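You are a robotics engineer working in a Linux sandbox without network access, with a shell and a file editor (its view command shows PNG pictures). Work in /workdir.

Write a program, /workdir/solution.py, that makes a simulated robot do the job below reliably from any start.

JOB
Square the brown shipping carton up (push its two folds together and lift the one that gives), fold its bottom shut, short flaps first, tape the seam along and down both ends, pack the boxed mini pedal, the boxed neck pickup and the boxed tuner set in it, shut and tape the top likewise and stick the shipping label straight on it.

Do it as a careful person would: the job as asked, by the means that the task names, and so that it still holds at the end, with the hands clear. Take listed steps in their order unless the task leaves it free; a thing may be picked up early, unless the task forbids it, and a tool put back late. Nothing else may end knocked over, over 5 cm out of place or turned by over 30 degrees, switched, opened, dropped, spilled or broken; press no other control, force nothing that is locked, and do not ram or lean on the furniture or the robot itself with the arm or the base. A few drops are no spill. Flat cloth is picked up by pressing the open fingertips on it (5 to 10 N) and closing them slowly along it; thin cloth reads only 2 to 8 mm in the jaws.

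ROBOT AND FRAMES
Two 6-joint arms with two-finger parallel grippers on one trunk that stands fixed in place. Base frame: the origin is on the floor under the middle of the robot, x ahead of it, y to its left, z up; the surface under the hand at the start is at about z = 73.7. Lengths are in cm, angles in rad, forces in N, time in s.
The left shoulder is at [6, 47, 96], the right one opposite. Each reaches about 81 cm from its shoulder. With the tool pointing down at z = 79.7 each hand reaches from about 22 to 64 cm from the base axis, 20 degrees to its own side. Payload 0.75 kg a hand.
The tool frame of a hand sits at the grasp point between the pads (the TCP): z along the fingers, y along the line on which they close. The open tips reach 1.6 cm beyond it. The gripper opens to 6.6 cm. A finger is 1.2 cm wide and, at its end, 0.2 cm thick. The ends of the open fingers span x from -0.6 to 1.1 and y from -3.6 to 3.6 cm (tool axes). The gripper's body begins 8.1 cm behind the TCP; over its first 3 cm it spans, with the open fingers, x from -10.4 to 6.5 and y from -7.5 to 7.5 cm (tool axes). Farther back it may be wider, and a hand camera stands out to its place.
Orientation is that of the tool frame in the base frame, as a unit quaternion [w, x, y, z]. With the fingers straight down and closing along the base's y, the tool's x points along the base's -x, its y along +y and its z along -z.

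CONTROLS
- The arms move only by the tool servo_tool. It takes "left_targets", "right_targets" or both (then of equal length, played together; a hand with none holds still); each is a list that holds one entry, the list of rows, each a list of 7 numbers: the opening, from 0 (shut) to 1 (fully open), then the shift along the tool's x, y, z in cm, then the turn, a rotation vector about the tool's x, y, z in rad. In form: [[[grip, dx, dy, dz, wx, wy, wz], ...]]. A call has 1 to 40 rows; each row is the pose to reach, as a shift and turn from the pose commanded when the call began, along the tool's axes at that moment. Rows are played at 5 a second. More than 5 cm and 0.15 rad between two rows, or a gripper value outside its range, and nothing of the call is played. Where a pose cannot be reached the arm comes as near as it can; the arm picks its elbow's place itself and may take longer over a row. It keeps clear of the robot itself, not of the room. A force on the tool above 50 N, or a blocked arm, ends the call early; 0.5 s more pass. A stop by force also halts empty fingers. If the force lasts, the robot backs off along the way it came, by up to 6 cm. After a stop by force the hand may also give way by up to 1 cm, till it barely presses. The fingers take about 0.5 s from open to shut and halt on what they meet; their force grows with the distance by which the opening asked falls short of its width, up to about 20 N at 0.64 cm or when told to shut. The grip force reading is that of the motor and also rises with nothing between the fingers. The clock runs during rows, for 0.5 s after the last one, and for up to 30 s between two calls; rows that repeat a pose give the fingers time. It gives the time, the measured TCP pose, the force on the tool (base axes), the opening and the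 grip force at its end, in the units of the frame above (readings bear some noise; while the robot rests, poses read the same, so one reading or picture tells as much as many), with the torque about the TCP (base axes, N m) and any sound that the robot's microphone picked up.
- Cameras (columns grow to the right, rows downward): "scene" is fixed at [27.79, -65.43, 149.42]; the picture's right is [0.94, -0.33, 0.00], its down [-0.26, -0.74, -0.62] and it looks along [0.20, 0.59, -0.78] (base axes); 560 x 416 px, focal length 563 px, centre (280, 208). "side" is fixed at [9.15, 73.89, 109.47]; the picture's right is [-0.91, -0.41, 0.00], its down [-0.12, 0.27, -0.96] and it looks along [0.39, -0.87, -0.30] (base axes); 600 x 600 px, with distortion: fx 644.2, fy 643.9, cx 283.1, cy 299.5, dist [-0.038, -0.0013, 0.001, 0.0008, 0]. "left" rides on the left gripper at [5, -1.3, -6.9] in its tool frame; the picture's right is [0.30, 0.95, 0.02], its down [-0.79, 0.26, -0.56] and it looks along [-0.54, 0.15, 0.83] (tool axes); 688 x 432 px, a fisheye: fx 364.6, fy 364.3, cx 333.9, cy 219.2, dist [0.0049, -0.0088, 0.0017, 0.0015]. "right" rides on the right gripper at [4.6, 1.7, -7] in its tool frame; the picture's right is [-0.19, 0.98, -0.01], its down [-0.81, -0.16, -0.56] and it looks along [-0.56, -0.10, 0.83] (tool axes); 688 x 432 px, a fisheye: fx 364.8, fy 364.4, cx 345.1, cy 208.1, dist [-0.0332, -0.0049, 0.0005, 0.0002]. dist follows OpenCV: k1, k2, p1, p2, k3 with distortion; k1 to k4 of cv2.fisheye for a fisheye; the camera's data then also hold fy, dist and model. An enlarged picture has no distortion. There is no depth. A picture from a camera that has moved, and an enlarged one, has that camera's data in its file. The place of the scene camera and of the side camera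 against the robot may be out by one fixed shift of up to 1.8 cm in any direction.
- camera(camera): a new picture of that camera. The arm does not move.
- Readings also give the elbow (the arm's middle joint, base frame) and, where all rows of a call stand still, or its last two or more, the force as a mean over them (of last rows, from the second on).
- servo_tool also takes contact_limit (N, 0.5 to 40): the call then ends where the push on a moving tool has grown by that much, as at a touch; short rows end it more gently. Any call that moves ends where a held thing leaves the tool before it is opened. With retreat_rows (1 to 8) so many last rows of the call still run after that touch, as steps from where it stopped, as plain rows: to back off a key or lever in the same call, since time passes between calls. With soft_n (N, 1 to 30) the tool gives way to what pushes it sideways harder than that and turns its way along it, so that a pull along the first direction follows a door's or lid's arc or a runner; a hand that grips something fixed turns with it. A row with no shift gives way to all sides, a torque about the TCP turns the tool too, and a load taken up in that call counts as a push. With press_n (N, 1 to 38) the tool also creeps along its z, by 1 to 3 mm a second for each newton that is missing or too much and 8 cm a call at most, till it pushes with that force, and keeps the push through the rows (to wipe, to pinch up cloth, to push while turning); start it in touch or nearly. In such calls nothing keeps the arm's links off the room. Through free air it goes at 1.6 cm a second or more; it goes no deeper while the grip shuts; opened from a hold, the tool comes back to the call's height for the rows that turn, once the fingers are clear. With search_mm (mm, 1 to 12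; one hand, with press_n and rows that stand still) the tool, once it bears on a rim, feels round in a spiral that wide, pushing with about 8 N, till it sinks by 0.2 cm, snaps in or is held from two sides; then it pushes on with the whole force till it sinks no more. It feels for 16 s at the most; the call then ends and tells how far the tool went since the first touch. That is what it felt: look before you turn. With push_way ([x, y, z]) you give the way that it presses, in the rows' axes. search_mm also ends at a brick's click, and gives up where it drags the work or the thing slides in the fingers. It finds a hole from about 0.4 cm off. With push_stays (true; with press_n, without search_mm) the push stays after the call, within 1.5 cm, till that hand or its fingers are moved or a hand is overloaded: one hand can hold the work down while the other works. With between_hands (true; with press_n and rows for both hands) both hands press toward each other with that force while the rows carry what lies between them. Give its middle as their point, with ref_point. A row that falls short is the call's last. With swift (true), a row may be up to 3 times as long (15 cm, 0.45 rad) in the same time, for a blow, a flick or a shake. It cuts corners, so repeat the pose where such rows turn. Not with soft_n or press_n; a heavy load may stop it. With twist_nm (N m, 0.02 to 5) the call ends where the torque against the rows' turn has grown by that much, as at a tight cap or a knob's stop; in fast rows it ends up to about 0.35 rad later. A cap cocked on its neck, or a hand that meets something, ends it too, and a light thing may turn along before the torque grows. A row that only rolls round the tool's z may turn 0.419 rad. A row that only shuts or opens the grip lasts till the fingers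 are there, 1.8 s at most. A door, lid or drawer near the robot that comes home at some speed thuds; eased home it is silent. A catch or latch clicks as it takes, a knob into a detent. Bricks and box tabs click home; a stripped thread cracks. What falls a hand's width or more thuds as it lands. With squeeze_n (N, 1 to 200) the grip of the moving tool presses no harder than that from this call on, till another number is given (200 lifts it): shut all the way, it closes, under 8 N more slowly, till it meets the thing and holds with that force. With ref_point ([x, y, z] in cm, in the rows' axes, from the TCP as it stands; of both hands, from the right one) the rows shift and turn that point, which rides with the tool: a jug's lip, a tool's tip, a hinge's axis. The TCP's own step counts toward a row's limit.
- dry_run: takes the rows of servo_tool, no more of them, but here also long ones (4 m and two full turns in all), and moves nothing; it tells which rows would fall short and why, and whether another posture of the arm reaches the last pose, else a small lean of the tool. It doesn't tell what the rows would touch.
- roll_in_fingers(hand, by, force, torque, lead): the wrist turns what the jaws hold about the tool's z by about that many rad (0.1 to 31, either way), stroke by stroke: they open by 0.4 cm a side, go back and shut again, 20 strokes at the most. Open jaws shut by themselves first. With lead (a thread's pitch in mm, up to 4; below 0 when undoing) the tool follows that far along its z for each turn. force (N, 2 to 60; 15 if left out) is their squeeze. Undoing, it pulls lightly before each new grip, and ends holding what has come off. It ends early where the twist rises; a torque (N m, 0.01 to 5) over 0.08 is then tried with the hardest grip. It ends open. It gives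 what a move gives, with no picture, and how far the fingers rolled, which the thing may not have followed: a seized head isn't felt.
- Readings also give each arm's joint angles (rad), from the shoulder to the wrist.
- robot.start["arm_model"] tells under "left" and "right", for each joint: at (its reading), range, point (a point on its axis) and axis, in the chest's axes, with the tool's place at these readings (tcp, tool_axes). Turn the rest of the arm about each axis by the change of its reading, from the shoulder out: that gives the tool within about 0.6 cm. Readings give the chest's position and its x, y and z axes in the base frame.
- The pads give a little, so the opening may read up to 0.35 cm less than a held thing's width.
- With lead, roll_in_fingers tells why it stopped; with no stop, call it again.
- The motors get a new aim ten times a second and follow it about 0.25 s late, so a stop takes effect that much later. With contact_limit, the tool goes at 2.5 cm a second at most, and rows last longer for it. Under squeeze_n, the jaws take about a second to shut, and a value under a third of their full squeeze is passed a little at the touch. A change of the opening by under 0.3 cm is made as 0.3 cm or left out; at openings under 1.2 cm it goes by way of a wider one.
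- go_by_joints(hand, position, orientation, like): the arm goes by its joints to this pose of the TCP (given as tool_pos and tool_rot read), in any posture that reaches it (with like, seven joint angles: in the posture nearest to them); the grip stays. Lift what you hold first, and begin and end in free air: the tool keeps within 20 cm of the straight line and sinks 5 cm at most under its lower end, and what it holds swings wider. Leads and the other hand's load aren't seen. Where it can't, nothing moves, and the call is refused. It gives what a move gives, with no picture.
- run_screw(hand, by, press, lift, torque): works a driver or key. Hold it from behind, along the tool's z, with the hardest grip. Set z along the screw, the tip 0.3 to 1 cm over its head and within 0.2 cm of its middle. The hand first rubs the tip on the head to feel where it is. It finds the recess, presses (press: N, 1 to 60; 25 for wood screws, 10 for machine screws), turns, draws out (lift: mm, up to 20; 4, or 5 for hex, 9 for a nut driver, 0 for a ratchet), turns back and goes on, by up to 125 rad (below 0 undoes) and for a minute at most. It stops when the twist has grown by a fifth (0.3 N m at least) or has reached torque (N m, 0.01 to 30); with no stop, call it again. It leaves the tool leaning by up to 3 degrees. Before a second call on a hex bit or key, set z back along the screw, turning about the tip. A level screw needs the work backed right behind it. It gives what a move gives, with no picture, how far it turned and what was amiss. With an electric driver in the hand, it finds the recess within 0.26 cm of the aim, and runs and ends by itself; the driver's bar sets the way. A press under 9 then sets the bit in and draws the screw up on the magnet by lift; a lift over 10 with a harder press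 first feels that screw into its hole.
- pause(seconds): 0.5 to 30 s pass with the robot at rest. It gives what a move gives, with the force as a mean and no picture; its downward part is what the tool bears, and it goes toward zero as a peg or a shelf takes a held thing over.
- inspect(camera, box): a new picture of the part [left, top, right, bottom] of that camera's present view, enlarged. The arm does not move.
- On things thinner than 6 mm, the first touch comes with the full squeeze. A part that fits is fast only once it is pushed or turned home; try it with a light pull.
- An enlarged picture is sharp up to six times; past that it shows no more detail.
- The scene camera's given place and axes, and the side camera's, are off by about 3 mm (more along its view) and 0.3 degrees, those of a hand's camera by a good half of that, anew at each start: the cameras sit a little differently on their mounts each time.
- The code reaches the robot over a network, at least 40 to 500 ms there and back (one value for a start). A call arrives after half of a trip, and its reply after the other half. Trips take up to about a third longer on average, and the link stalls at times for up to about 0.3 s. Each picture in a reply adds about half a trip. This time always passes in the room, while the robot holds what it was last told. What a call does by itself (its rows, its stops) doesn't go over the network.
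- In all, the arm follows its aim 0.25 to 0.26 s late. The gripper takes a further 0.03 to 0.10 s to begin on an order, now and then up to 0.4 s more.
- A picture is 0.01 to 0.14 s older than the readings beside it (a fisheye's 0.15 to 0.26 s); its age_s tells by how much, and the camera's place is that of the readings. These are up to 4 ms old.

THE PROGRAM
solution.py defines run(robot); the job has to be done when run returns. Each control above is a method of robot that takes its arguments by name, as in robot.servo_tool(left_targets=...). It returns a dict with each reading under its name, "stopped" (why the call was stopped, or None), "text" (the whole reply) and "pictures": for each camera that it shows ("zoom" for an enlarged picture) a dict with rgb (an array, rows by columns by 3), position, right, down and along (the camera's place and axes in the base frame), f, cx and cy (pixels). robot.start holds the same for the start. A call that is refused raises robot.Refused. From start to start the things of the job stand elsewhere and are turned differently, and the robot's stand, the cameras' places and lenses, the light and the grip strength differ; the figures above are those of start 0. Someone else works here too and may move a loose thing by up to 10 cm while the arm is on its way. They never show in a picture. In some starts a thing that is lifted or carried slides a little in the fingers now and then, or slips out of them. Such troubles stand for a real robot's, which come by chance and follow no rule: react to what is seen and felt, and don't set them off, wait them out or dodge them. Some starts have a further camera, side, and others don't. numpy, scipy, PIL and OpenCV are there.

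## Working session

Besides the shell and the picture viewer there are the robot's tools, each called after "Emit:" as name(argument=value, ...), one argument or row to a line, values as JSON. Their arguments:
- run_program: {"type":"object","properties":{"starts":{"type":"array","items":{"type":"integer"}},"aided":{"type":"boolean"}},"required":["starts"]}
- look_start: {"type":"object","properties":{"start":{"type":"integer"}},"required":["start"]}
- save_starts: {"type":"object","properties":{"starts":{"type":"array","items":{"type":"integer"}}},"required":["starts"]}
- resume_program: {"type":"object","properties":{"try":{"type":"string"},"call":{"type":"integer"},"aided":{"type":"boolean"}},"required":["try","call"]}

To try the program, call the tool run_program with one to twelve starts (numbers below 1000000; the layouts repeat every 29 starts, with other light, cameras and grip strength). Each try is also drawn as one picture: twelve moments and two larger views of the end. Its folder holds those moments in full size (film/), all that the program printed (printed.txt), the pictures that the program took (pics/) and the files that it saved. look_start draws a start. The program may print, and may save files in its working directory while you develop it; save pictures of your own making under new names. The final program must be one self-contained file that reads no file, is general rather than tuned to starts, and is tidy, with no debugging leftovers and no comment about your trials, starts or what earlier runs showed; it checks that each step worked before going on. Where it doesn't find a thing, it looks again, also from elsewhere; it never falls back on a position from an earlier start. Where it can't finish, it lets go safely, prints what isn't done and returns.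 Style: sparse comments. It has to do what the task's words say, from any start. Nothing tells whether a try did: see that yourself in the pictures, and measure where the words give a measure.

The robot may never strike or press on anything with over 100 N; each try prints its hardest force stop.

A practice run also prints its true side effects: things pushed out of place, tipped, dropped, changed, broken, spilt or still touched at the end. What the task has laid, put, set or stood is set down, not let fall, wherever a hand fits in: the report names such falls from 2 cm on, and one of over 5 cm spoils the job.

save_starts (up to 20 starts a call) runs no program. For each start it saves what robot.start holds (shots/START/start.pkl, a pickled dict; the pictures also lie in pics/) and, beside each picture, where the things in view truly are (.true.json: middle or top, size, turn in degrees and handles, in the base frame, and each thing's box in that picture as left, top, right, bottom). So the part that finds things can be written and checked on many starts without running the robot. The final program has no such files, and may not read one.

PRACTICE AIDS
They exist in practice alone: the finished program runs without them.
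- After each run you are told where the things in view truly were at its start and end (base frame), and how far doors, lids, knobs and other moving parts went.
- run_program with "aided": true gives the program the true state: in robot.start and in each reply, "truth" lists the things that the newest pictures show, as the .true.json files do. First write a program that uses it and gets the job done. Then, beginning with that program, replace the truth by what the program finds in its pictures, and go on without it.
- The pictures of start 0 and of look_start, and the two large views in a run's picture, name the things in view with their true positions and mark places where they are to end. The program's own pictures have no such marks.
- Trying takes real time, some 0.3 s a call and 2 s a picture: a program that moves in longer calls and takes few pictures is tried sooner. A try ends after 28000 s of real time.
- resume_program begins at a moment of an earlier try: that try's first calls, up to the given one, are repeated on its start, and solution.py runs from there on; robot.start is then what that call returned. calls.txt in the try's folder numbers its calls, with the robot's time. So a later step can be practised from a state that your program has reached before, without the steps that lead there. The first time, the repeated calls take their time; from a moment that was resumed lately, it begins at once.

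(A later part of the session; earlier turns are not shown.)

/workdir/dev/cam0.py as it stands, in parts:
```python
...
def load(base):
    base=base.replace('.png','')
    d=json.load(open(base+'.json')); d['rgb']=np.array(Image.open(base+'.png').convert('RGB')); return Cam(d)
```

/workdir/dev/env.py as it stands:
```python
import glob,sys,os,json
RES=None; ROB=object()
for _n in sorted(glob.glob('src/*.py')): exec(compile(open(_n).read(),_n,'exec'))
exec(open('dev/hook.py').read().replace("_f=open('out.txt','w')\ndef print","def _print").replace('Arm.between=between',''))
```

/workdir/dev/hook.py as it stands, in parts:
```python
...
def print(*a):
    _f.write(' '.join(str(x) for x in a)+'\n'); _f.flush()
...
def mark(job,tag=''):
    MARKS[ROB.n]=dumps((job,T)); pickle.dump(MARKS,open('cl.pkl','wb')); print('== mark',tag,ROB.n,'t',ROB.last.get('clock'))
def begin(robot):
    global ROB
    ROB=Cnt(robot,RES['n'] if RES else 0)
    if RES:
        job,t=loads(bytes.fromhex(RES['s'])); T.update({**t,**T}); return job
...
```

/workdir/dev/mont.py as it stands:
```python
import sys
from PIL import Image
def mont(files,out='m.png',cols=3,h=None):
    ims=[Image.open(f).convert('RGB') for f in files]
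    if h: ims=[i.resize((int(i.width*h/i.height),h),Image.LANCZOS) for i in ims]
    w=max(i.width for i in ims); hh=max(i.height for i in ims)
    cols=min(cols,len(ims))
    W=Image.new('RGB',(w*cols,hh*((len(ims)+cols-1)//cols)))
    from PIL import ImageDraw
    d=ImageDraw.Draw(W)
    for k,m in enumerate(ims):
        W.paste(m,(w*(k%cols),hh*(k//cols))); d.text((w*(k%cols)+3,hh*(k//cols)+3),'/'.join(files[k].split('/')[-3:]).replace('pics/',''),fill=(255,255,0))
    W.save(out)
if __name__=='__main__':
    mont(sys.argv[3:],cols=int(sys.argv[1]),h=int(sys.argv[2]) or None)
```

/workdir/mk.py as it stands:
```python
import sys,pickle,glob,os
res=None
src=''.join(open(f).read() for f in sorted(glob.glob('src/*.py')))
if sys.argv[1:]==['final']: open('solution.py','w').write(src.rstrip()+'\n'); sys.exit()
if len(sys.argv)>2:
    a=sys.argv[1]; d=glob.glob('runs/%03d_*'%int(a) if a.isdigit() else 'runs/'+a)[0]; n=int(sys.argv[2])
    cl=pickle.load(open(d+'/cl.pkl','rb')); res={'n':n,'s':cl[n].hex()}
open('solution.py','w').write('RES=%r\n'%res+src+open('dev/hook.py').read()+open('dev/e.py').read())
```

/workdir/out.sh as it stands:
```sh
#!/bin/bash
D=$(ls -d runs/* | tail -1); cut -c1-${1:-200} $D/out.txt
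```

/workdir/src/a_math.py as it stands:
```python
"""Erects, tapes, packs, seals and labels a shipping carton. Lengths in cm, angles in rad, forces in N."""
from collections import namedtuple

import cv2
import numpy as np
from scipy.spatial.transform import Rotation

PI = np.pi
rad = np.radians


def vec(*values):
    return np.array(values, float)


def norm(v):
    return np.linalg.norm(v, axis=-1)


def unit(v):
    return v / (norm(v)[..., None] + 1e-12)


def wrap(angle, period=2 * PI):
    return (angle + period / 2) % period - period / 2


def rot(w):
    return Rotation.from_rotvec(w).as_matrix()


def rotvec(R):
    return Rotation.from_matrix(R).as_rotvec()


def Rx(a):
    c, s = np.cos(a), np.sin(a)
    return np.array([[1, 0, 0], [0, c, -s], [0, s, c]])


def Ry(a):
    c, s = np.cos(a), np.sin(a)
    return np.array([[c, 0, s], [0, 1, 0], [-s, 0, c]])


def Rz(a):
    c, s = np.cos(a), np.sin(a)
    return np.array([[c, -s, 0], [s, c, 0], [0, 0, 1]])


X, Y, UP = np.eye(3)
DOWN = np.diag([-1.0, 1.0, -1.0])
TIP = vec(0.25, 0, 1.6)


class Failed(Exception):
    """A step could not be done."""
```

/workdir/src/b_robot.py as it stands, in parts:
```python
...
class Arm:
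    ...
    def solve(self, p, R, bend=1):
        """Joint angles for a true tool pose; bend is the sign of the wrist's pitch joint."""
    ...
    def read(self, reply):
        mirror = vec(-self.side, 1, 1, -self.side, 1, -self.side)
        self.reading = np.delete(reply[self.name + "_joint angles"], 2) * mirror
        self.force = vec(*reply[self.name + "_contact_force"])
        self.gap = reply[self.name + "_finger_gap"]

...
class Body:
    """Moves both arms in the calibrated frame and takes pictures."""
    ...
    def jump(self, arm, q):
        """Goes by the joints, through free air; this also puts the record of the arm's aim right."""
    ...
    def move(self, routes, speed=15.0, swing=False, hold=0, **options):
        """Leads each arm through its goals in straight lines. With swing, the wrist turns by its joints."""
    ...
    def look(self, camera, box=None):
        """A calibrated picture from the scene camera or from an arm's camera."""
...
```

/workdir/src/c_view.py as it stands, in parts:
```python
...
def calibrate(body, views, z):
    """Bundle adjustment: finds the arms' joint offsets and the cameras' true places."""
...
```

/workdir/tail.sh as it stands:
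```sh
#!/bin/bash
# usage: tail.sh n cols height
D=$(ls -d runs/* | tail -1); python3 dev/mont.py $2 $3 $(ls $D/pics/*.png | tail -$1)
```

View /workdir/m.png

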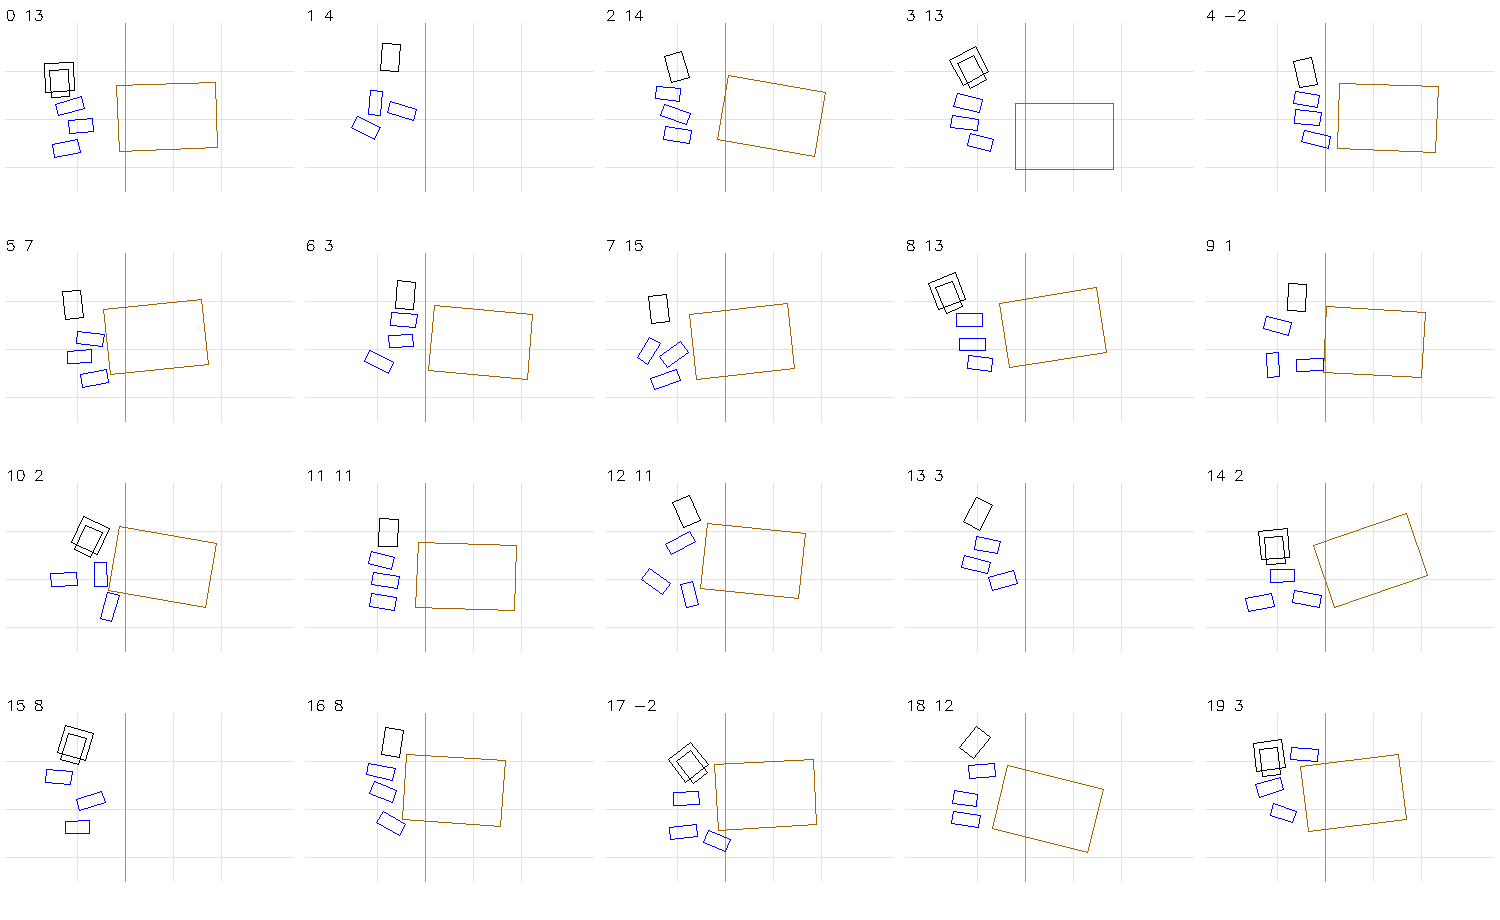

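```bash
cd /workdir && cat >> src/a_math.py <<'EOF'
def pointing(azimuth, tilt, roll=0.0):
    """A tool that points down, raised by tilt toward the azimuth and rolled about its fingers."""
    return Rz(azimuth) @ Ry(-tilt) @ DOWN @ Rz(roll)


EOF
cat > src/e_job.py <<'EOF'
# ---------------------------------------------------------------- the job

class Job:
    SURVEY = [((30, 16, 99), -0.4, 0.6, 0.0), ((41, 15, 104), -1.2, 0.2, 0.4), ((49, 27, 102), -1.7, 0.35, -0.9),
              ((33, 36, 104), -0.9, 0.35, 0.5), ((42, 43, 101), 0.0, 0.0, 0.0), ((37, 30, 100), 0.7, 0.3, 0.9),
              ((44, 17, 97), 0.0, 0.0, 0.0)]

    def __init__(self, robot):
        self.body = Body(robot)
        self.left, self.right = self.arms = self.body.arms
        self.move = self.body.move
        self.table = 74.0

    def survey(self):
        for arm in self.arms:
            self.body.jump(arm, arm.solve(arm.aim.p + UP, DOWN))
        views = []
        for p, azimuth, tilt, roll in self.SURVEY:
            self.move({a: Goal(vec(1, a.side, 1) * p, pointing(a.side * azimuth, tilt, a.side * roll), 1.0)
                       for a in self.arms}, swing=True, hold=3)
            views += [self.body.look(arm) for arm in self.arms]
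            if p[1] > 40:
                views.append(self.body.look("scene"))
        self.views = views
        return calibrate(self.body, views, self.table + 2)


EOF
cat > dev/e.py <<'EOF'
def run(robot):
    begin(robot); j=Job(ROB); t=time.process_time()
    print(j.survey(),time.process_time()-t)
    for a in j.arms: print(np.degrees(a.offset),a.shift,a.mount,a.lag)
    print(j.body.scene_error); mark(j)
EOF
python3 mk.py; cat > dev/k7.py <<'EOF'
exec(open('dev/env.py').read())
a=Arm('left')
for p,az,t,r in Job.SURVEY: print(a.solve(vec(*p),pointing(az,t,r)))
import pickle
for i in range(20):
    s=pickle.load(open('shots/%d/start.pkl'%i,'rb')); print(s['left_tool_pos'],s['right_tool_pos'],s['pictures']['scene']['position'].round(),s['pictures']['scene']['rgb'].shape,s['pictures']['scene'].get('model'),s['pictures']['left'].get('model'),s['pictures']['left']['rgb'].shape) if i%2 else 0
EOF
python3 dev/k7.py
```

```text
[-1.1  -0.13  2.08  0.54  0.79 -1.  ]
[-0.7   0.28  1.28 -0.1   1.41  0.91]
[-0.29  0.35  1.27 -0.35  1.47  0.53]
[-0.24 -0.41  2.08 -0.23  1.19  1.21]
[-0.11  0.02  1.71 -0.    1.41 -0.11]
[-0.67 -0.05  1.86  0.31  1.28 -0.55]
[-0.67  0.46  1.22 -0.    1.46 -0.67]
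[26.52, 11.48, 107.78] [37.97, -17.01, 97.79] [ 26.  49. 158.] (416, 560, 3) None fisheye (432, 688, 3)
[43.59, 25.28, 98.72] [27.72, -7.96, 107.31] [ 56. -68. 138.] (416, 560, 3) None fisheye (432, 688, 3)
[35.49, 21.95, 102.96] [33.8, -9.91, 99.28] [ 31. -71. 142.] (416, 560, 3) None fisheye (432, 688, 3)
[43.33, 31.38, 101.44] [34.6, -6.08, 95.87] [ -2.  47. 155.] (416, 560, 3) None fisheye (432, 688, 3)
[32.66, 71.72, 105.42] [33.35, -11.19, 101.26] [ 33. -77. 142.] (416, 560, 3) None fisheye (432, 688, 3)
[31.69, 15.53, 103.58] [33.22, -11.74, 104.34] [ 15. -68. 147.] (416, 560, 3) None fisheye (432, 688, 3)
[30.77, 17.39, 108.18] [31.98, -14.88, 106.43] [  22. -101.  174.] (416, 560, 3) None fisheye (432, 688, 3)
[37.31, 18.5, 102.17] [28.35, -5.04, 105.64] [ 34. -72. 142.] (416, 560, 3) None fisheye (432, 688, 3)
[32.37, 14.1, 100.35] [31.94, -14.98, 102.2] [  -3. -107.  218.] (416, 560, 3) None fisheye (432, 688, 3)
[41.3, 27.1, 101.38] [33.42, -11.19, 104.83] [-10.  49. 133.] (416, 560, 3) None fisheye (432, 688, 3)
```

Emit:
run_program(
  starts=[2],
  aided=true,
)

```text
start 2: the program ran to its end; ended at 23 s after 24 calls; force stops 0; side effects: none; picture: runs/037_start2/film.png
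truly, at the start (base frame, cm): brown shipping carton middle [42.6, -10.9, 73.9], turned -100.0 degrees; boxed mini pedal middle [33.5, 19.7, 75.9], turned -99.0 degrees; brown shipping carton inside top [38.2, -10.1, 82.6], turned -100.0 degrees; boxed neck pickup middle [50.5, 23.7, 75.6], turned 85.0 degrees; boxed tuner set middle [41.8, 20.6, 75.7], turned 70.0 degrees; shipping label middle [61.8, 20.1, 81.3], turned -74.0 degrees; brown shipping carton left bottom flap middle [34.3, -5.8, 74.6], turned to 0.0 degrees (shut 90.0, open 0.0); brown shipping carton front bottom flap middle [33.3, -9.2, 73.9], turned to 0.0 degrees (shut 90.0, open 0.0); brown shipping carton left wall middle [43.2, -7.4, 74.6], turned to 2.0 degrees (shut 90.0, open 0.0); brown shipping carton back bottom flap middle [30.3, -25.9, 74.9], turned to 0.0 degrees (shut 90.0, open 0.0); brown shipping carton right bottom flap middle [30.0, -29.4, 74.2], turned to -0.0 degrees (shut 90.0, open 0.0); brown shipping carton back wall middle [39.5, -27.6, 74.9], turned to 178.0 degrees (shut 90.0, open 0.0); brown shipping carton left top flap middle [52.0, -9.1, 74.6], turned to 0.0 degrees (shut 90.0, open 0.0); brown shipping carton front top flap middle [51.8, -12.6, 73.9], turned to 0.0 degrees (shut 90.0, open 0.0); power lead middle [42.6, 35.1, 74.0]; brown shipping carton right wall middle [38.9, -31.1, 74.2], turned to 2.0 degrees (shut 90.0, open 0.0)
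truly, at the end (base frame, cm): brown shipping carton middle [42.6, -10.9, 73.9], turned -100.0 degrees; boxed mini pedal middle [33.5, 19.7, 75.9], turned -99.0 degrees; brown shipping carton inside top [38.2, -10.1, 82.6], turned -100.0 degrees; boxed neck pickup middle [50.5, 23.7, 75.6], turned 85.0 degrees; boxed tuner set middle [41.8, 20.6, 75.7], turned 70.0 degrees; shipping label middle [61.8, 20.1, 81.3], turned -74.0 degrees; brown shipping carton left wall middle [43.2, -7.4, 74.6], turned to 2.0 degrees (shut 90.0, open 0.0); brown shipping carton front top flap middle [51.8, -12.6, 73.9], turned to 0.0 degrees (shut 90.0, open 0.0); brown shipping carton back wall middle [39.5, -27.6, 74.9], turned to 178.0 degrees (shut 90.0, open 0.0); brown shipping carton left top flap middle [52.0, -9.1, 74.6], turned to 0.0 degrees (shut 90.0, open 0.0); brown shipping carton back top flap middle [48.7, -29.3, 74.9], turned to 0.0 degrees (shut 90.0, open 0.0); brown shipping carton front bottom flap middle [33.3, -9.2, 73.9], turned to 0.0 degrees (shut 90.0, open 0.0); brown shipping carton left bottom flap middle [34.3, -5.8, 74.6], turned to 0.0 degrees (shut 90.0, open 0.0); brown shipping carton right wall middle [38.9, -31.1, 74.2], turned to 2.0 degrees (shut 90.0, open 0.0); brown shipping carton back bottom flap middle [30.3, -25.9, 74.9], turned to 0.0 degrees (shut 90.0, open 0.0); brown shipping carton right top flap middle [47.7, -32.7, 74.2], turned to -0.0 degrees (shut 90.0, open 0.0)
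truly, parts that move: brown shipping carton left bottom flap turns from 90 (shut) to 0 (open) degrees: 0 at the start, 0 to 0 on the way, 0 at the end; brown shipping carton front bottom flap turns from 90 (shut) to 0 (open) degrees: 0 at the start, 0 to 0 on the way, 0 at the end; brown shipping carton left wall turns from 90 (shut) to 0 (open) degrees: 2 at the start, 2 to 2 on the way, 2 at the end; brown shipping carton back bottom flap turns from 90 (shut) to 0 (open) degrees: 0 at the start, 0 to 0 on the way, 0 at the end; brown shipping carton right bottom flap turns from 90 (shut) to 0 (open) degrees: -0 at the start, -0 to -0 on the way, -0 at the end; brown shipping carton back wall turns from 90 (shut) to 0 (open) degrees: 178 at the start, 178 to 178 on the way, 178 at the end; brown shipping carton left top flap turns from 90 (shut) to 0 (open) degrees: 0 at the start, 0 to 0 on the way, 0 at the end; brown shipping carton front top flap turns from 90 (shut) to 0 (open) degrees: 0 at the start, 0 to 0 on the way, 0 at the end
```

```bash
cd /workdir && ./out.sh; cat $(ls -d runs/* | tail -1)/printed.txt | tail; ./tail.sh 15 5 240
```

```text
0.6702208682406702 4.33193713
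[-0.15 -0.18 -0.06  0.83  1.98  0.74] [0.18 0.09 0.03] [ 0.1  -0.06 -0.16  0.    0.    0.  ] [-0.08 -0.06 -0.1 ]
[ 1.51 -0.02  0.21 -4.35  1.51 -2.82] [ 0.56 -0.08 -0.06] [ 0.12 -0.27 -0.33  0.   -0.   -0.  ] [ 0.18 -0.25 -0.17]
[ 0.94  0.35 -0.    0.    0.    0.  ]
== mark  24 t 22.8
```

View /workdir/m.png

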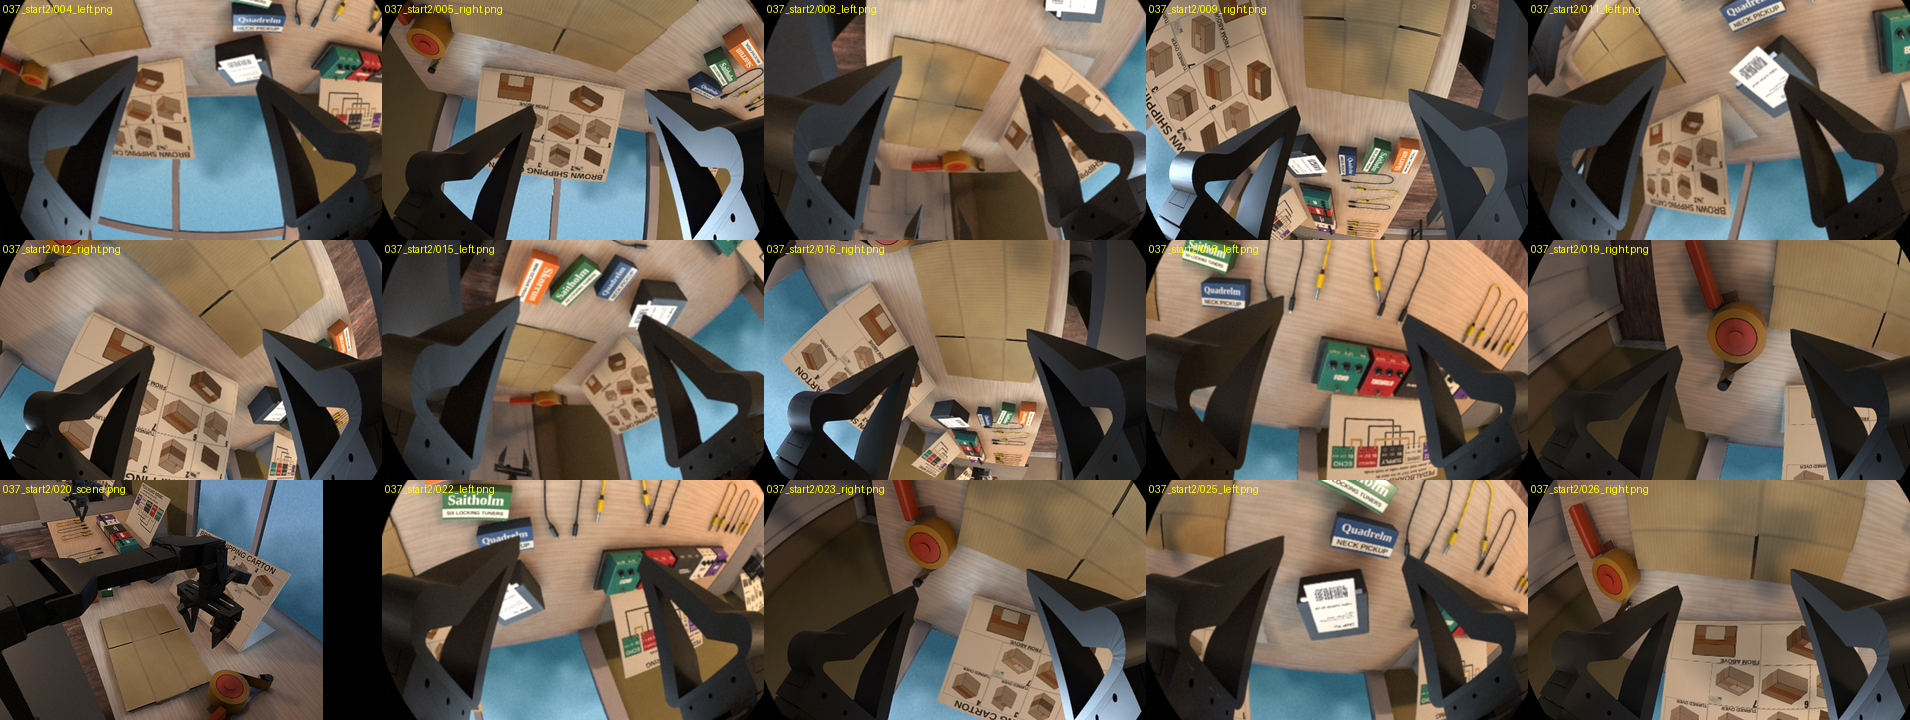

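```bash
cd /workdir && for n in 011 015 016 020; do echo "#### $n"; sed -n '/^def run/,$p' runs/${n}_*/solution.py; done; cut -c1-150 runs/011_*/out.txt | grep carton | head -20
```

```text
#### 011
def run(robot):
    b=B(robot)
    b.go(left=([35,15,98],DOWN),right=([35,-30,100],DOWN))
    for c in('scene','right','left'): b.cam(c)
    ins=b.T['inside']; z0=ins['top'][2]-8.9
    def rep(tag): print(tag,b.T['left wall']['now'],b.T['brown shipping carton']['centre'],b.last['left_contact_force'],b.last['right_contact_force'],b.mp('right')-b.p['right'])
    for tl,tr,hl,hr in [(.35,.35,0,0.5),(.3,.2,0,0.1),(.45,.45,0,0.3)]:
        c=b.T['brown shipping carton']; a=rad(c['yaw']+90); A=Rz(a); C=V(*c['centre'][:2],z0)
        W=lambda *p: C+A@V(*p)
        RL=lambda t:A@frame([0,-np.sin(t),-np.cos(t)],x=[0,1,0]); RR=lambda t:A@frame([0,np.sin(t),-np.cos(t)],x=[0,-1,0])
        tip=V(-0.6,0,1.6)
        L=lambda *p,t=tl:(W(*p)-RL(t)@tip,RL(t),0.5); Rr=lambda *p,t=tr:(W(*p)-RR(t)@tip,RR(t),0.5)
        b.go(left=L(0,13,7),right=Rr(0,-30.5,7))
        b.go(left=L(0,13,1.5),right=Rr(0,-30.5,1.5),step=1.5)
        b.touch('left'); zl=(b.mp('left')+RL(tl)@tip)[2]-z0
        b.touch('right'); zr=(b.mp('right')+RR(tr)@tip)[2]-z0
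        print('VARIANT',tl,tr,hl,hr,zl,zr); zl+=-0.1+hl; zr+=0.3+hr
        b.go(left=L(0,11.3,zl),right=Rr(0,-28,zr),step=.4); rep('sq')
        b.go(right=Rr(0,-28,zr+2.5),step=.4); rep('lift')
        for d in (2,3,4,5):
            b.go(left=L(-d*.5,12-d*.6,zl),right=Rr(0,-29+d,zr+2.5),step=.4,hold=3); rep(d)
            if b.T['left wall']['now']>4: return
        for dl,dr in [(0,-.15),(0,-.3),(.2,-.3),(.2,0),(0,0)]:
            b.go(left=L(-d*.5,12-d*.6,zl+dl*1.5,t=tl+dl),right=Rr(0,-29+d,zr+2.5,t=tr+dr),rstep=.03); rep((dl,dr))
            if b.T['left wall']['now']>4: return
        b.go(left=L(0,11.3,zl),right=Rr(0,-28,zr),step=.8)
        b.go(left=L(0,13,zl),right=Rr(0,-31,zr),step=.8)
        b.go(left=L(0,13,4),right=Rr(0,-31,4),step=.8)
#### 015
def run(robot):
    b=B(robot)
    c=b.T['brown shipping carton']; z0=c['foot_top_z'][0]
    a=rad(c['yaw']+90); A=Rz(a); C=V(*c['centre'][:2],z0)
    W=lambda *p: C+A@V(*p)
    RR=lambda t:A@Rx(t)@DOWN; tr=V(0.25,-1.65,1.6)
    RL=lambda t:A@frame([0,-np.sin(t),-np.cos(t)],x=[0,1,0]); tl=V(1.1,0,1.6)
    dz={'left':0,'right':0}
    L=lambda y,z,t:(W(0,y+1.7*np.cos(t),z+dz['left'])-RL(t)@tl,RL(t),.5)
    R=lambda y,z,t:(W(0,y,z+dz['right'])-RR(t)@tr,RR(t),.5)
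    b.go(left=[L(13,12,.24),L(13,1,.24)],right=[R(-30.2,12,.55),R(-30.2,1,.55)],step=2.5)
    for h,t in(('left',tl),('right',tr)):
        b.touch(h); dz[h]=(b.mp(h)+b.mR(h)@t)[2]-z0
    print(dz)
    b.go(left=L(13,-.1,.24),right=R(-30.2,.6,.55))
    b.go(left=L(11.3,-.1,.24),right=R(-28.2,.6,.55),step=.5); b.carton('sq'); b.st('','left','right')
    b.go(left=L(11,-.1,.24),right=R(-27.4,3.1,.55),step=.5); b.carton('lift'); b.st('','left','right'); b.mark()
    def arc(ph,sh,t,r=16.4): return R(-12-sh-r*np.cos(rad(ph))-.4*np.sin(rad(ph)),0.4+r*np.sin(rad(ph)),t)
    for ph,sh,t1,t2 in((20,0,.24,.6),(35,2,.24,.7),(50,5,.3,.78),(65,9,.55,.78),(80,10,.8,.78),(90,10,.92,.78)):
        b.go(left=L(11.5-sh,-.1,t1),right=arc(ph,sh,t2),step=1,rstep=.06); b.carton(ph); b.st('','left','right')
        if ph in(50,90): b.cam('scene'); b.cam('right')
    b.mark()
#### 016
def run(robot):
    b=B(robot); b.sync('left')
    c=b.T['brown shipping carton']; z0=73.7
    a=rad(c['yaw']+90); A=Rz(a); C=V(*c['centre'][:2],z0)
    b.go(right=(b.p['right']+A@V(0,3.5,0),),step=1); b.carton(); b.st('','right')
    b.touch('right',far=4,st=.4); b.carton(); b.st('','right')
    b.go(right=(b.p['right']+V(0,0,-.3),),step=1); b.carton(); b.st('','right'); b.cam('right')
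    b.go(left=[(b.p['left']+A@V(0,3,1),),(b.p['left']+A@V(0,6,8),),(b.p['left']+A@V(0,20,20),)],step=2); b.carton('left off'); b.mark()
    p0=b.p['right'].copy(); t0=rad(b.T['right wall']['now'])
    arc=lambda ph:(p0+A@V(0,16.6*(np.cos(t0)-np.cos(rad(ph))),16.6*(np.sin(rad(ph))-np.sin(t0))),)
    for ph in(105,120,135,150,135,120,105,90):
        b.go(right=arc(ph),step=1); b.carton(ph); b.st('','right')
        if ph==150: b.cam('scene')
    b.mark()
    b.go(right=(b.p['right']+V(0,0,1.5),),step=1); b.carton()
    b.go(right=(b.p['right']+A@V(0,-8,5),),step=1); b.carton()
    b.go(right=(None,),hold=30); b.carton()
    b.cam('scene'); b.mark()
#### 020
def run(robot):
    b=B(robot); z0=73.7
    c=b.T['brown shipping carton']; a=rad(c['yaw']+90); C=V(*c['centre'][:2],z0)
    tip=V(.25,0,1.6)
    def two(c,yaw,roll,half):
        o={}
        for h,s in(('left',1),('right',-1)):
            R=Rz(yaw)@Ry(roll)@frame([0,-s,0],x=[-1,0,0]); o[h]=(c+Rz(yaw)@V(0,s*half,0)-R@tip,R,1)
        return o
    b.go(**two(C+V(0,0,26),a,0,17)); b.go(**two(C+V(0,0,13.5),a,0,15)); b.st('','left','right')
    b.go(**two(C+V(0,0,13.5),a,0,11),step=.7); b.st('','left','right'); b.carton(); b.cam('scene'); b.mark()
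    b.go(**two(V(38,-6,z0+23),0,0,11),step=1.5); b.st('','left','right'); b.carton()
    b.go(**two(V(41,-6,z0+23),0,np.pi/2,11),step=1.5); b.st('','left','right'); b.carton(); b.cam('scene')
    b.go(**two(V(41,-6,z0+14.3),0,np.pi/2,11),step=1); b.st('','left','right'); b.carton()
    b.go(**two(V(41,-6,z0+14.3),0,np.pi/2,16),step=.7); b.carton(); b.cam('scene'); b.cam('side'); b.carton(); b.mark()
    for n,t in b.T.items():
        if 'pivot' in t: print(n,t['centre'],t['pivot'])
```

```bash
cd /workdir && ls && ls src dev && wc -l src/*.py dev/*.py && cat src/a_math.py src/b_robot.py
```

```text
dev
last.sh
m.png
m1.png
mk.py
out.sh
out.txt
pics
runs
shots
show.py
solution.py
src
start0
tail.sh
dev:
base0.py
cam0.py
e.py
env.py
hook.py
k1.py
k2.py
k3.py
k4.py
k5.py
k6.py
k7.py
kp.py
lay.py
lib1.py
mont.py
rect.py

src:
a_math.py
b_robot.py
c_view.py
e_job.py
   64 src/a_math.py
  206 src/b_robot.py
  136 src/c_view.py
   27 src/e_job.py
   24 dev/base0.py
   39 dev/cam0.py
    5 dev/e.py
    4 dev/env.py
   52 dev/hook.py
   11 dev/k1.py
   29 dev/k2.py
   19 dev/k3.py
   25 dev/k4.py
   20 dev/k5.py
   16 dev/k6.py
    6 dev/k7.py
   16 dev/kp.py
   25 dev/lay.py
  162 dev/lib1.py
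   15 dev/mont.py
   13 dev/rect.py
  914 total
"""Erects, tapes, packs, seals and labels a shipping carton. Lengths in cm, angles in rad, forces in N."""
from collections import namedtuple

import cv2
import numpy as np
from scipy.spatial.transform import Rotation

PI = np.pi
rad = np.radians


def vec(*values):
    return np.array(values, float)


def norm(v):
    return np.linalg.norm(v, axis=-1)


def unit(v):
    return v / (norm(v)[..., None] + 1e-12)


def wrap(angle, period=2 * PI):
    return (angle + period / 2) % period - period / 2


def rot(w):
    return Rotation.from_rotvec(w).as_matrix()


def rotvec(R):
    return Rotation.from_matrix(R).as_rotvec()


def Rx(a):
    c, s = np.cos(a), np.sin(a)
    return np.array([[1, 0, 0], [0, c, -s], [0, s, c]])


def Ry(a):
    c, s = np.cos(a), np.sin(a)
    return np.array([[c, 0, s], [0, 1, 0], [-s, 0, c]])


def Rz(a):
    c, s = np.cos(a), np.sin(a)
    return np.array([[c, -s, 0], [s, c, 0], [0, 0, 1]])


X, Y, UP = np.eye(3)
DOWN = np.diag([-1.0, 1.0, -1.0])
TIP = vec(0.25, 0, 1.6)


class Failed(Exception):
    """A step could not be done."""


def pointing(azimuth, tilt, roll=0.0):
    """A tool that points down, raised by tilt toward the azimuth and rolled about its fingers."""
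    return Rz(azimuth) @ Ry(-tilt) @ DOWN @ Rz(roll)


# ---------------------------------------------------------------- arms

Goal = namedtuple("Goal", "p R grip push", defaults=(None,) * 4)


class Arm:
    """Kinematics of one arm, with its calibration and a model of its soft joints."""

    LOW = vec(-3.054, -1.815, 0.035, -3.054, -1.832, -3.054) + 0.02
    HIGH = vec(3.054, 1.221, 3.106, 3.054, 2.199, 3.054) - 0.02
    UPPER, FORE, HAND = vec(5.955, 0, 30), 30.0, 20.0
    FLANGE = Ry(PI / 2)
    FRICTION = vec(1.7, 11.0, 7.5, 4.0, 4.0, 3.0) * 1e-3
    COMPLIANCE = vec(16.0, 4.2, 3.8, 8.5, 6.0, 0.0) * 1e-5
    SAG = np.array([[0, 0, 0], [49.7, 33.2, -2.5], [0, 29.6, 14.7], [0, 0, 33], [0, 0, 16], [0, 0, 0]]) * 1e-5

    def __init__(self, name):
        self.name = name
        self.side = 1 if name == "left" else -1
        self.shoulder = vec(6, 47 * self.side, 96)
        self.offset, self.shift, self.mount = np.zeros(6), np.zeros(3), np.zeros(6)
        self.way, self.bias = np.zeros(6), np.zeros(6)
        self.grip, self.push, self.weight = 1.0, np.zeros(3), 0.0

    def links(self, q):
        """Joint axes, a point on each axis, and the tool pose of the uncalibrated arm."""
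        upper = Rz(q[0]) @ Ry(q[1])
        fore = upper @ Ry(q[2] - PI / 2)
        rolled = fore @ Rx(q[3])
        hand = rolled @ Ry(q[4])
        elbow = self.shoulder + upper @ self.UPPER
        wrist = elbow + self.FORE * fore[:, 0]
        axes = np.array([UP, upper[:, 1], upper[:, 1], fore[:, 0], rolled[:, 1], hand[:, 0]])
        points = np.array([self.shoulder, self.shoulder, elbow, wrist, wrist, wrist])
        return axes, points, wrist + self.HAND * hand[:, 0], hand @ Rx(q[5]) @ self.FLANGE

    def pose(self, q):
        p, R = self.links(q)[2:]
        return p + self.shift, R

    def solve(self, p, R, bend=1):
        """Joint angles for a true tool pose; bend is the sign of the wrist's pitch joint."""
        w = p - self.shift - self.HAND * R[:, 2] - self.shoulder
        upper, crank = norm(self.UPPER), np.arctan2(self.UPPER[0], self.UPPER[2])
        d = min(norm(w), upper + self.FORE - 0.1)
        q1 = np.arctan2(w[1], w[0])
        q2 = np.arctan2(norm(w[:2]), w[2]) - crank - np.arccos((upper**2 + d**2 - self.FORE**2) / (2 * upper * d))
        q3 = PI + crank - np.arccos((upper**2 + self.FORE**2 - d**2) / (2 * upper * self.FORE))
        W = (Rz(q1) @ Ry(q2 + q3 - PI / 2)).T @ R @ self.FLANGE.T
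        return vec(q1, q2, q3, np.arctan2(bend * W[1, 0], -bend * W[2, 0]),
                   bend * np.arccos(np.clip(W[0, 0], -1, 1)), np.arctan2(bend * W[0, 1], bend * W[0, 2]))

    def limited(self, q):
        return np.clip(q, self.LOW + self.offset, self.HIGH + self.offset)

    def shortfall(self, p, R, bend=1):
        got_p, got_R = self.pose(self.limited(self.solve(p, R, bend)))
        return norm(got_p - p) + self.HAND * norm(rotvec(got_R.T @ R))

    def read(self, reply):
        mirror = vec(-self.side, 1, 1, -self.side, 1, -self.side)
        self.reading = np.delete(reply[self.name + "_joint angles"], 2) * mirror
        self.force = vec(*reply[self.name + "_contact_force"])
        self.gap = reply[self.name + "_finger_gap"]

    def adopt(self):
        """Takes the place where the arm stands as its aim, as the controller does after a stop."""
        self.sent = self.links(self.reading)[2:]
        self.q = self.reading + self.offset
        self.way, self.push = np.zeros(6), np.zeros(3)

    def command(self, q, push):
        """The pose to send so that the joints, despite sag and friction, come to q and push as asked."""
        self.way = np.clip(self.way + (q - self.q) / 0.002, -1, 1)
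        self.q, self.push = q, push
        axes, points, p, _ = self.links(q)
        levers = np.diff([points[1], points[2], points[3], p], axis=0)
        sag = (self.SAG * (axes @ np.cross(levers, UP).T)).sum(1)
        torque = np.cross(axes, p - points) @ (push + self.weight * UP)
        aim = q - self.offset + self.bias + sag + self.FRICTION * self.way + self.COMPLIANCE * torque
        return self.links(np.clip(aim, self.LOW, self.HIGH))[2:]

    @property
    def bend(self):
        return 1 if self.q[4] >= 0 else -1

    @property
    def aim(self):
        return Goal(*self.pose(self.q), self.grip, self.push)

    @property
    def now(self):
        return Goal(*self.pose(self.reading + self.offset))

    @property
    def lag(self):
        return self.aim.p - self.now.p

    def between(self, a, b, u, swing):
        """Joint angles a fraction u of the way from goal a to goal b."""
        if swing:
            qa, qb = self.solve(a.p, a.R, self.bend), self.solve(b.p, b.R, self.bend)
            R = self.pose(qa + u * (qb - qa))[1]
        else:
            R = a.R @ rot(u * rotvec(a.R.T @ b.R))
        return self.limited(self.solve(a.p + u * (b.p - a.p), R, self.bend))

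    def stride(self, qs):
        """The largest step of a joint path, as a share of what one row may do."""
        poses = [self.pose(q) for q in qs]
        turns = [norm(rotvec(a[1].T @ b[1])) for a, b in zip(poses, poses[1:])]
        return max(max(turns) / 0.125, np.abs(np.diff(qs, axis=0)).max() / 0.2)


class Body:
    """Moves both arms in the calibrated frame and takes pictures."""

    def __init__(self, robot):
        self.robot = robot
        self.left, self.right = self.arms = Arm("left"), Arm("right")
        self.scene_error = np.zeros(6)
        self.heard = ""
        self.note(robot.start)
        for arm in self.arms:
            arm.adopt()

    def note(self, reply):
        for arm in self.arms:
            arm.read(reply)
        self.heard += " ".join(line for line in reply.get("text", "").split("\n") if line.startswith("heard"))
        return not reply.get("stopped")

    def jump(self, arm, q):
        """Goes by the joints, through free air; this also puts the record of the arm's aim right."""
        before = arm.q
        p, R = arm.command(q, np.zeros(3))
        x, y, z, w = Rotation.from_matrix(R).as_quat()
        like = np.insert((q - arm.offset) * vec(-arm.side, 1, 1, -arm.side, 1, -arm.side), 2, 0)
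        try:
            done = self.note(self.robot.go_by_joints(hand=arm.name, position=p.tolist(),
                                                     orientation=vec(w, x, y, z).tolist(), like=like.tolist()))
        except self.robot.Refused:
            arm.q = before
            return False
        arm.sent = p, R
        if not done:
            arm.adopt()
        return done

    def play(self, paths, hold=0, **options):
        """Plays equally long lists of (joint angles, grip, push), one for each moving arm."""
        rows = {arm: [(*arm.sent, arm.grip)] for arm in paths}
        for steps in zip(*paths.values()):
            ends = {arm: (rows[arm][-1], arm.command(q, push), grip) for arm, (q, grip, push) in zip(paths, steps)}
            parts = 1 + int(max(max(norm(b[0] - a[0]) / 4.9, norm(rotvec(a[1].T @ b[1])) / 0.148)
                                for a, b, _ in ends.values()))
            for arm, (a, b, grip) in ends.items():
                rows[arm] += [(a[0] + u * (b[0] - a[0]), a[1] @ rot(u * rotvec(a[1].T @ b[1])), grip)
                              for u in np.arange(1, parts + 1) / parts]
        rows = {arm: r[1:] + r[-1:] * hold for arm, r in rows.items()}
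        for first in range(0, max(map(len, rows.values())), 40):
            targets = {}
            for arm, r in rows.items():
                p0, R0 = arm.sent
                chunk = r[first:first + 40]
                targets[arm.name + "_targets"] = [[np.r_[grip, (p - p0) @ R0, rotvec(R0.T @ R)].tolist()
                                                   for p, R, grip in chunk]]
                arm.sent, arm.grip = chunk[-1][:2], chunk[-1][2]
            if not self.note(self.robot.servo_tool(**targets, **options)):
                for arm in rows:
                    arm.adopt()
                return False
        return True

    def move(self, routes, speed=15.0, swing=False, hold=0, **options):
        """Leads each arm through its goals in straight lines. With swing, the wrist turns by its joints."""
        routes = {arm: [r] if isinstance(r, Goal) else r for arm, r in routes.items()}
        here = {arm: arm.aim for arm in routes}
        paths = {arm: [] for arm in routes}
        for k in range(max(map(len, routes.values()))):
            there = {arm: Goal(*(old if new is None else new for old, new in zip(here[arm], r[min(k, len(r) - 1)])))
                     for arm, r in routes.items()}
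            n = 1 + int(max(max(norm(there[a].p - here[a].p) * 5 / speed, norm(there[a].push - here[a].push) / 3)
                            for a in routes) - 1e-6)
            for _ in range(3):
                us = np.linspace(0, 1, n + 1)
                qs = {a: [a.between(here[a], there[a], u, swing) for u in us] for a in routes}
                excess = max(a.stride(qs[a]) for a in routes)
                if excess <= 1:
                    break
                n = min(int(n * excess) + 1, 80)
            for a in routes:
                paths[a] += [(q, there[a].grip, here[a].push + u * (there[a].push - here[a].push))
                             for q, u in zip(qs[a][1:], us[1:])]
            here = there
        return self.play(paths, hold, **options)

    def look(self, camera, box=None):
        """A calibrated picture from the scene camera or from an arm's camera."""
        name = getattr(camera, "name", camera)
        reply = self.robot.camera(camera=name) if box is None else self.robot.inspect(camera=name, box=box)
        view = View(reply["pictures"][name if box is None else "zoom"], None if camera == "scene" else camera)
        view.place(self.scene_error)
        return view
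```

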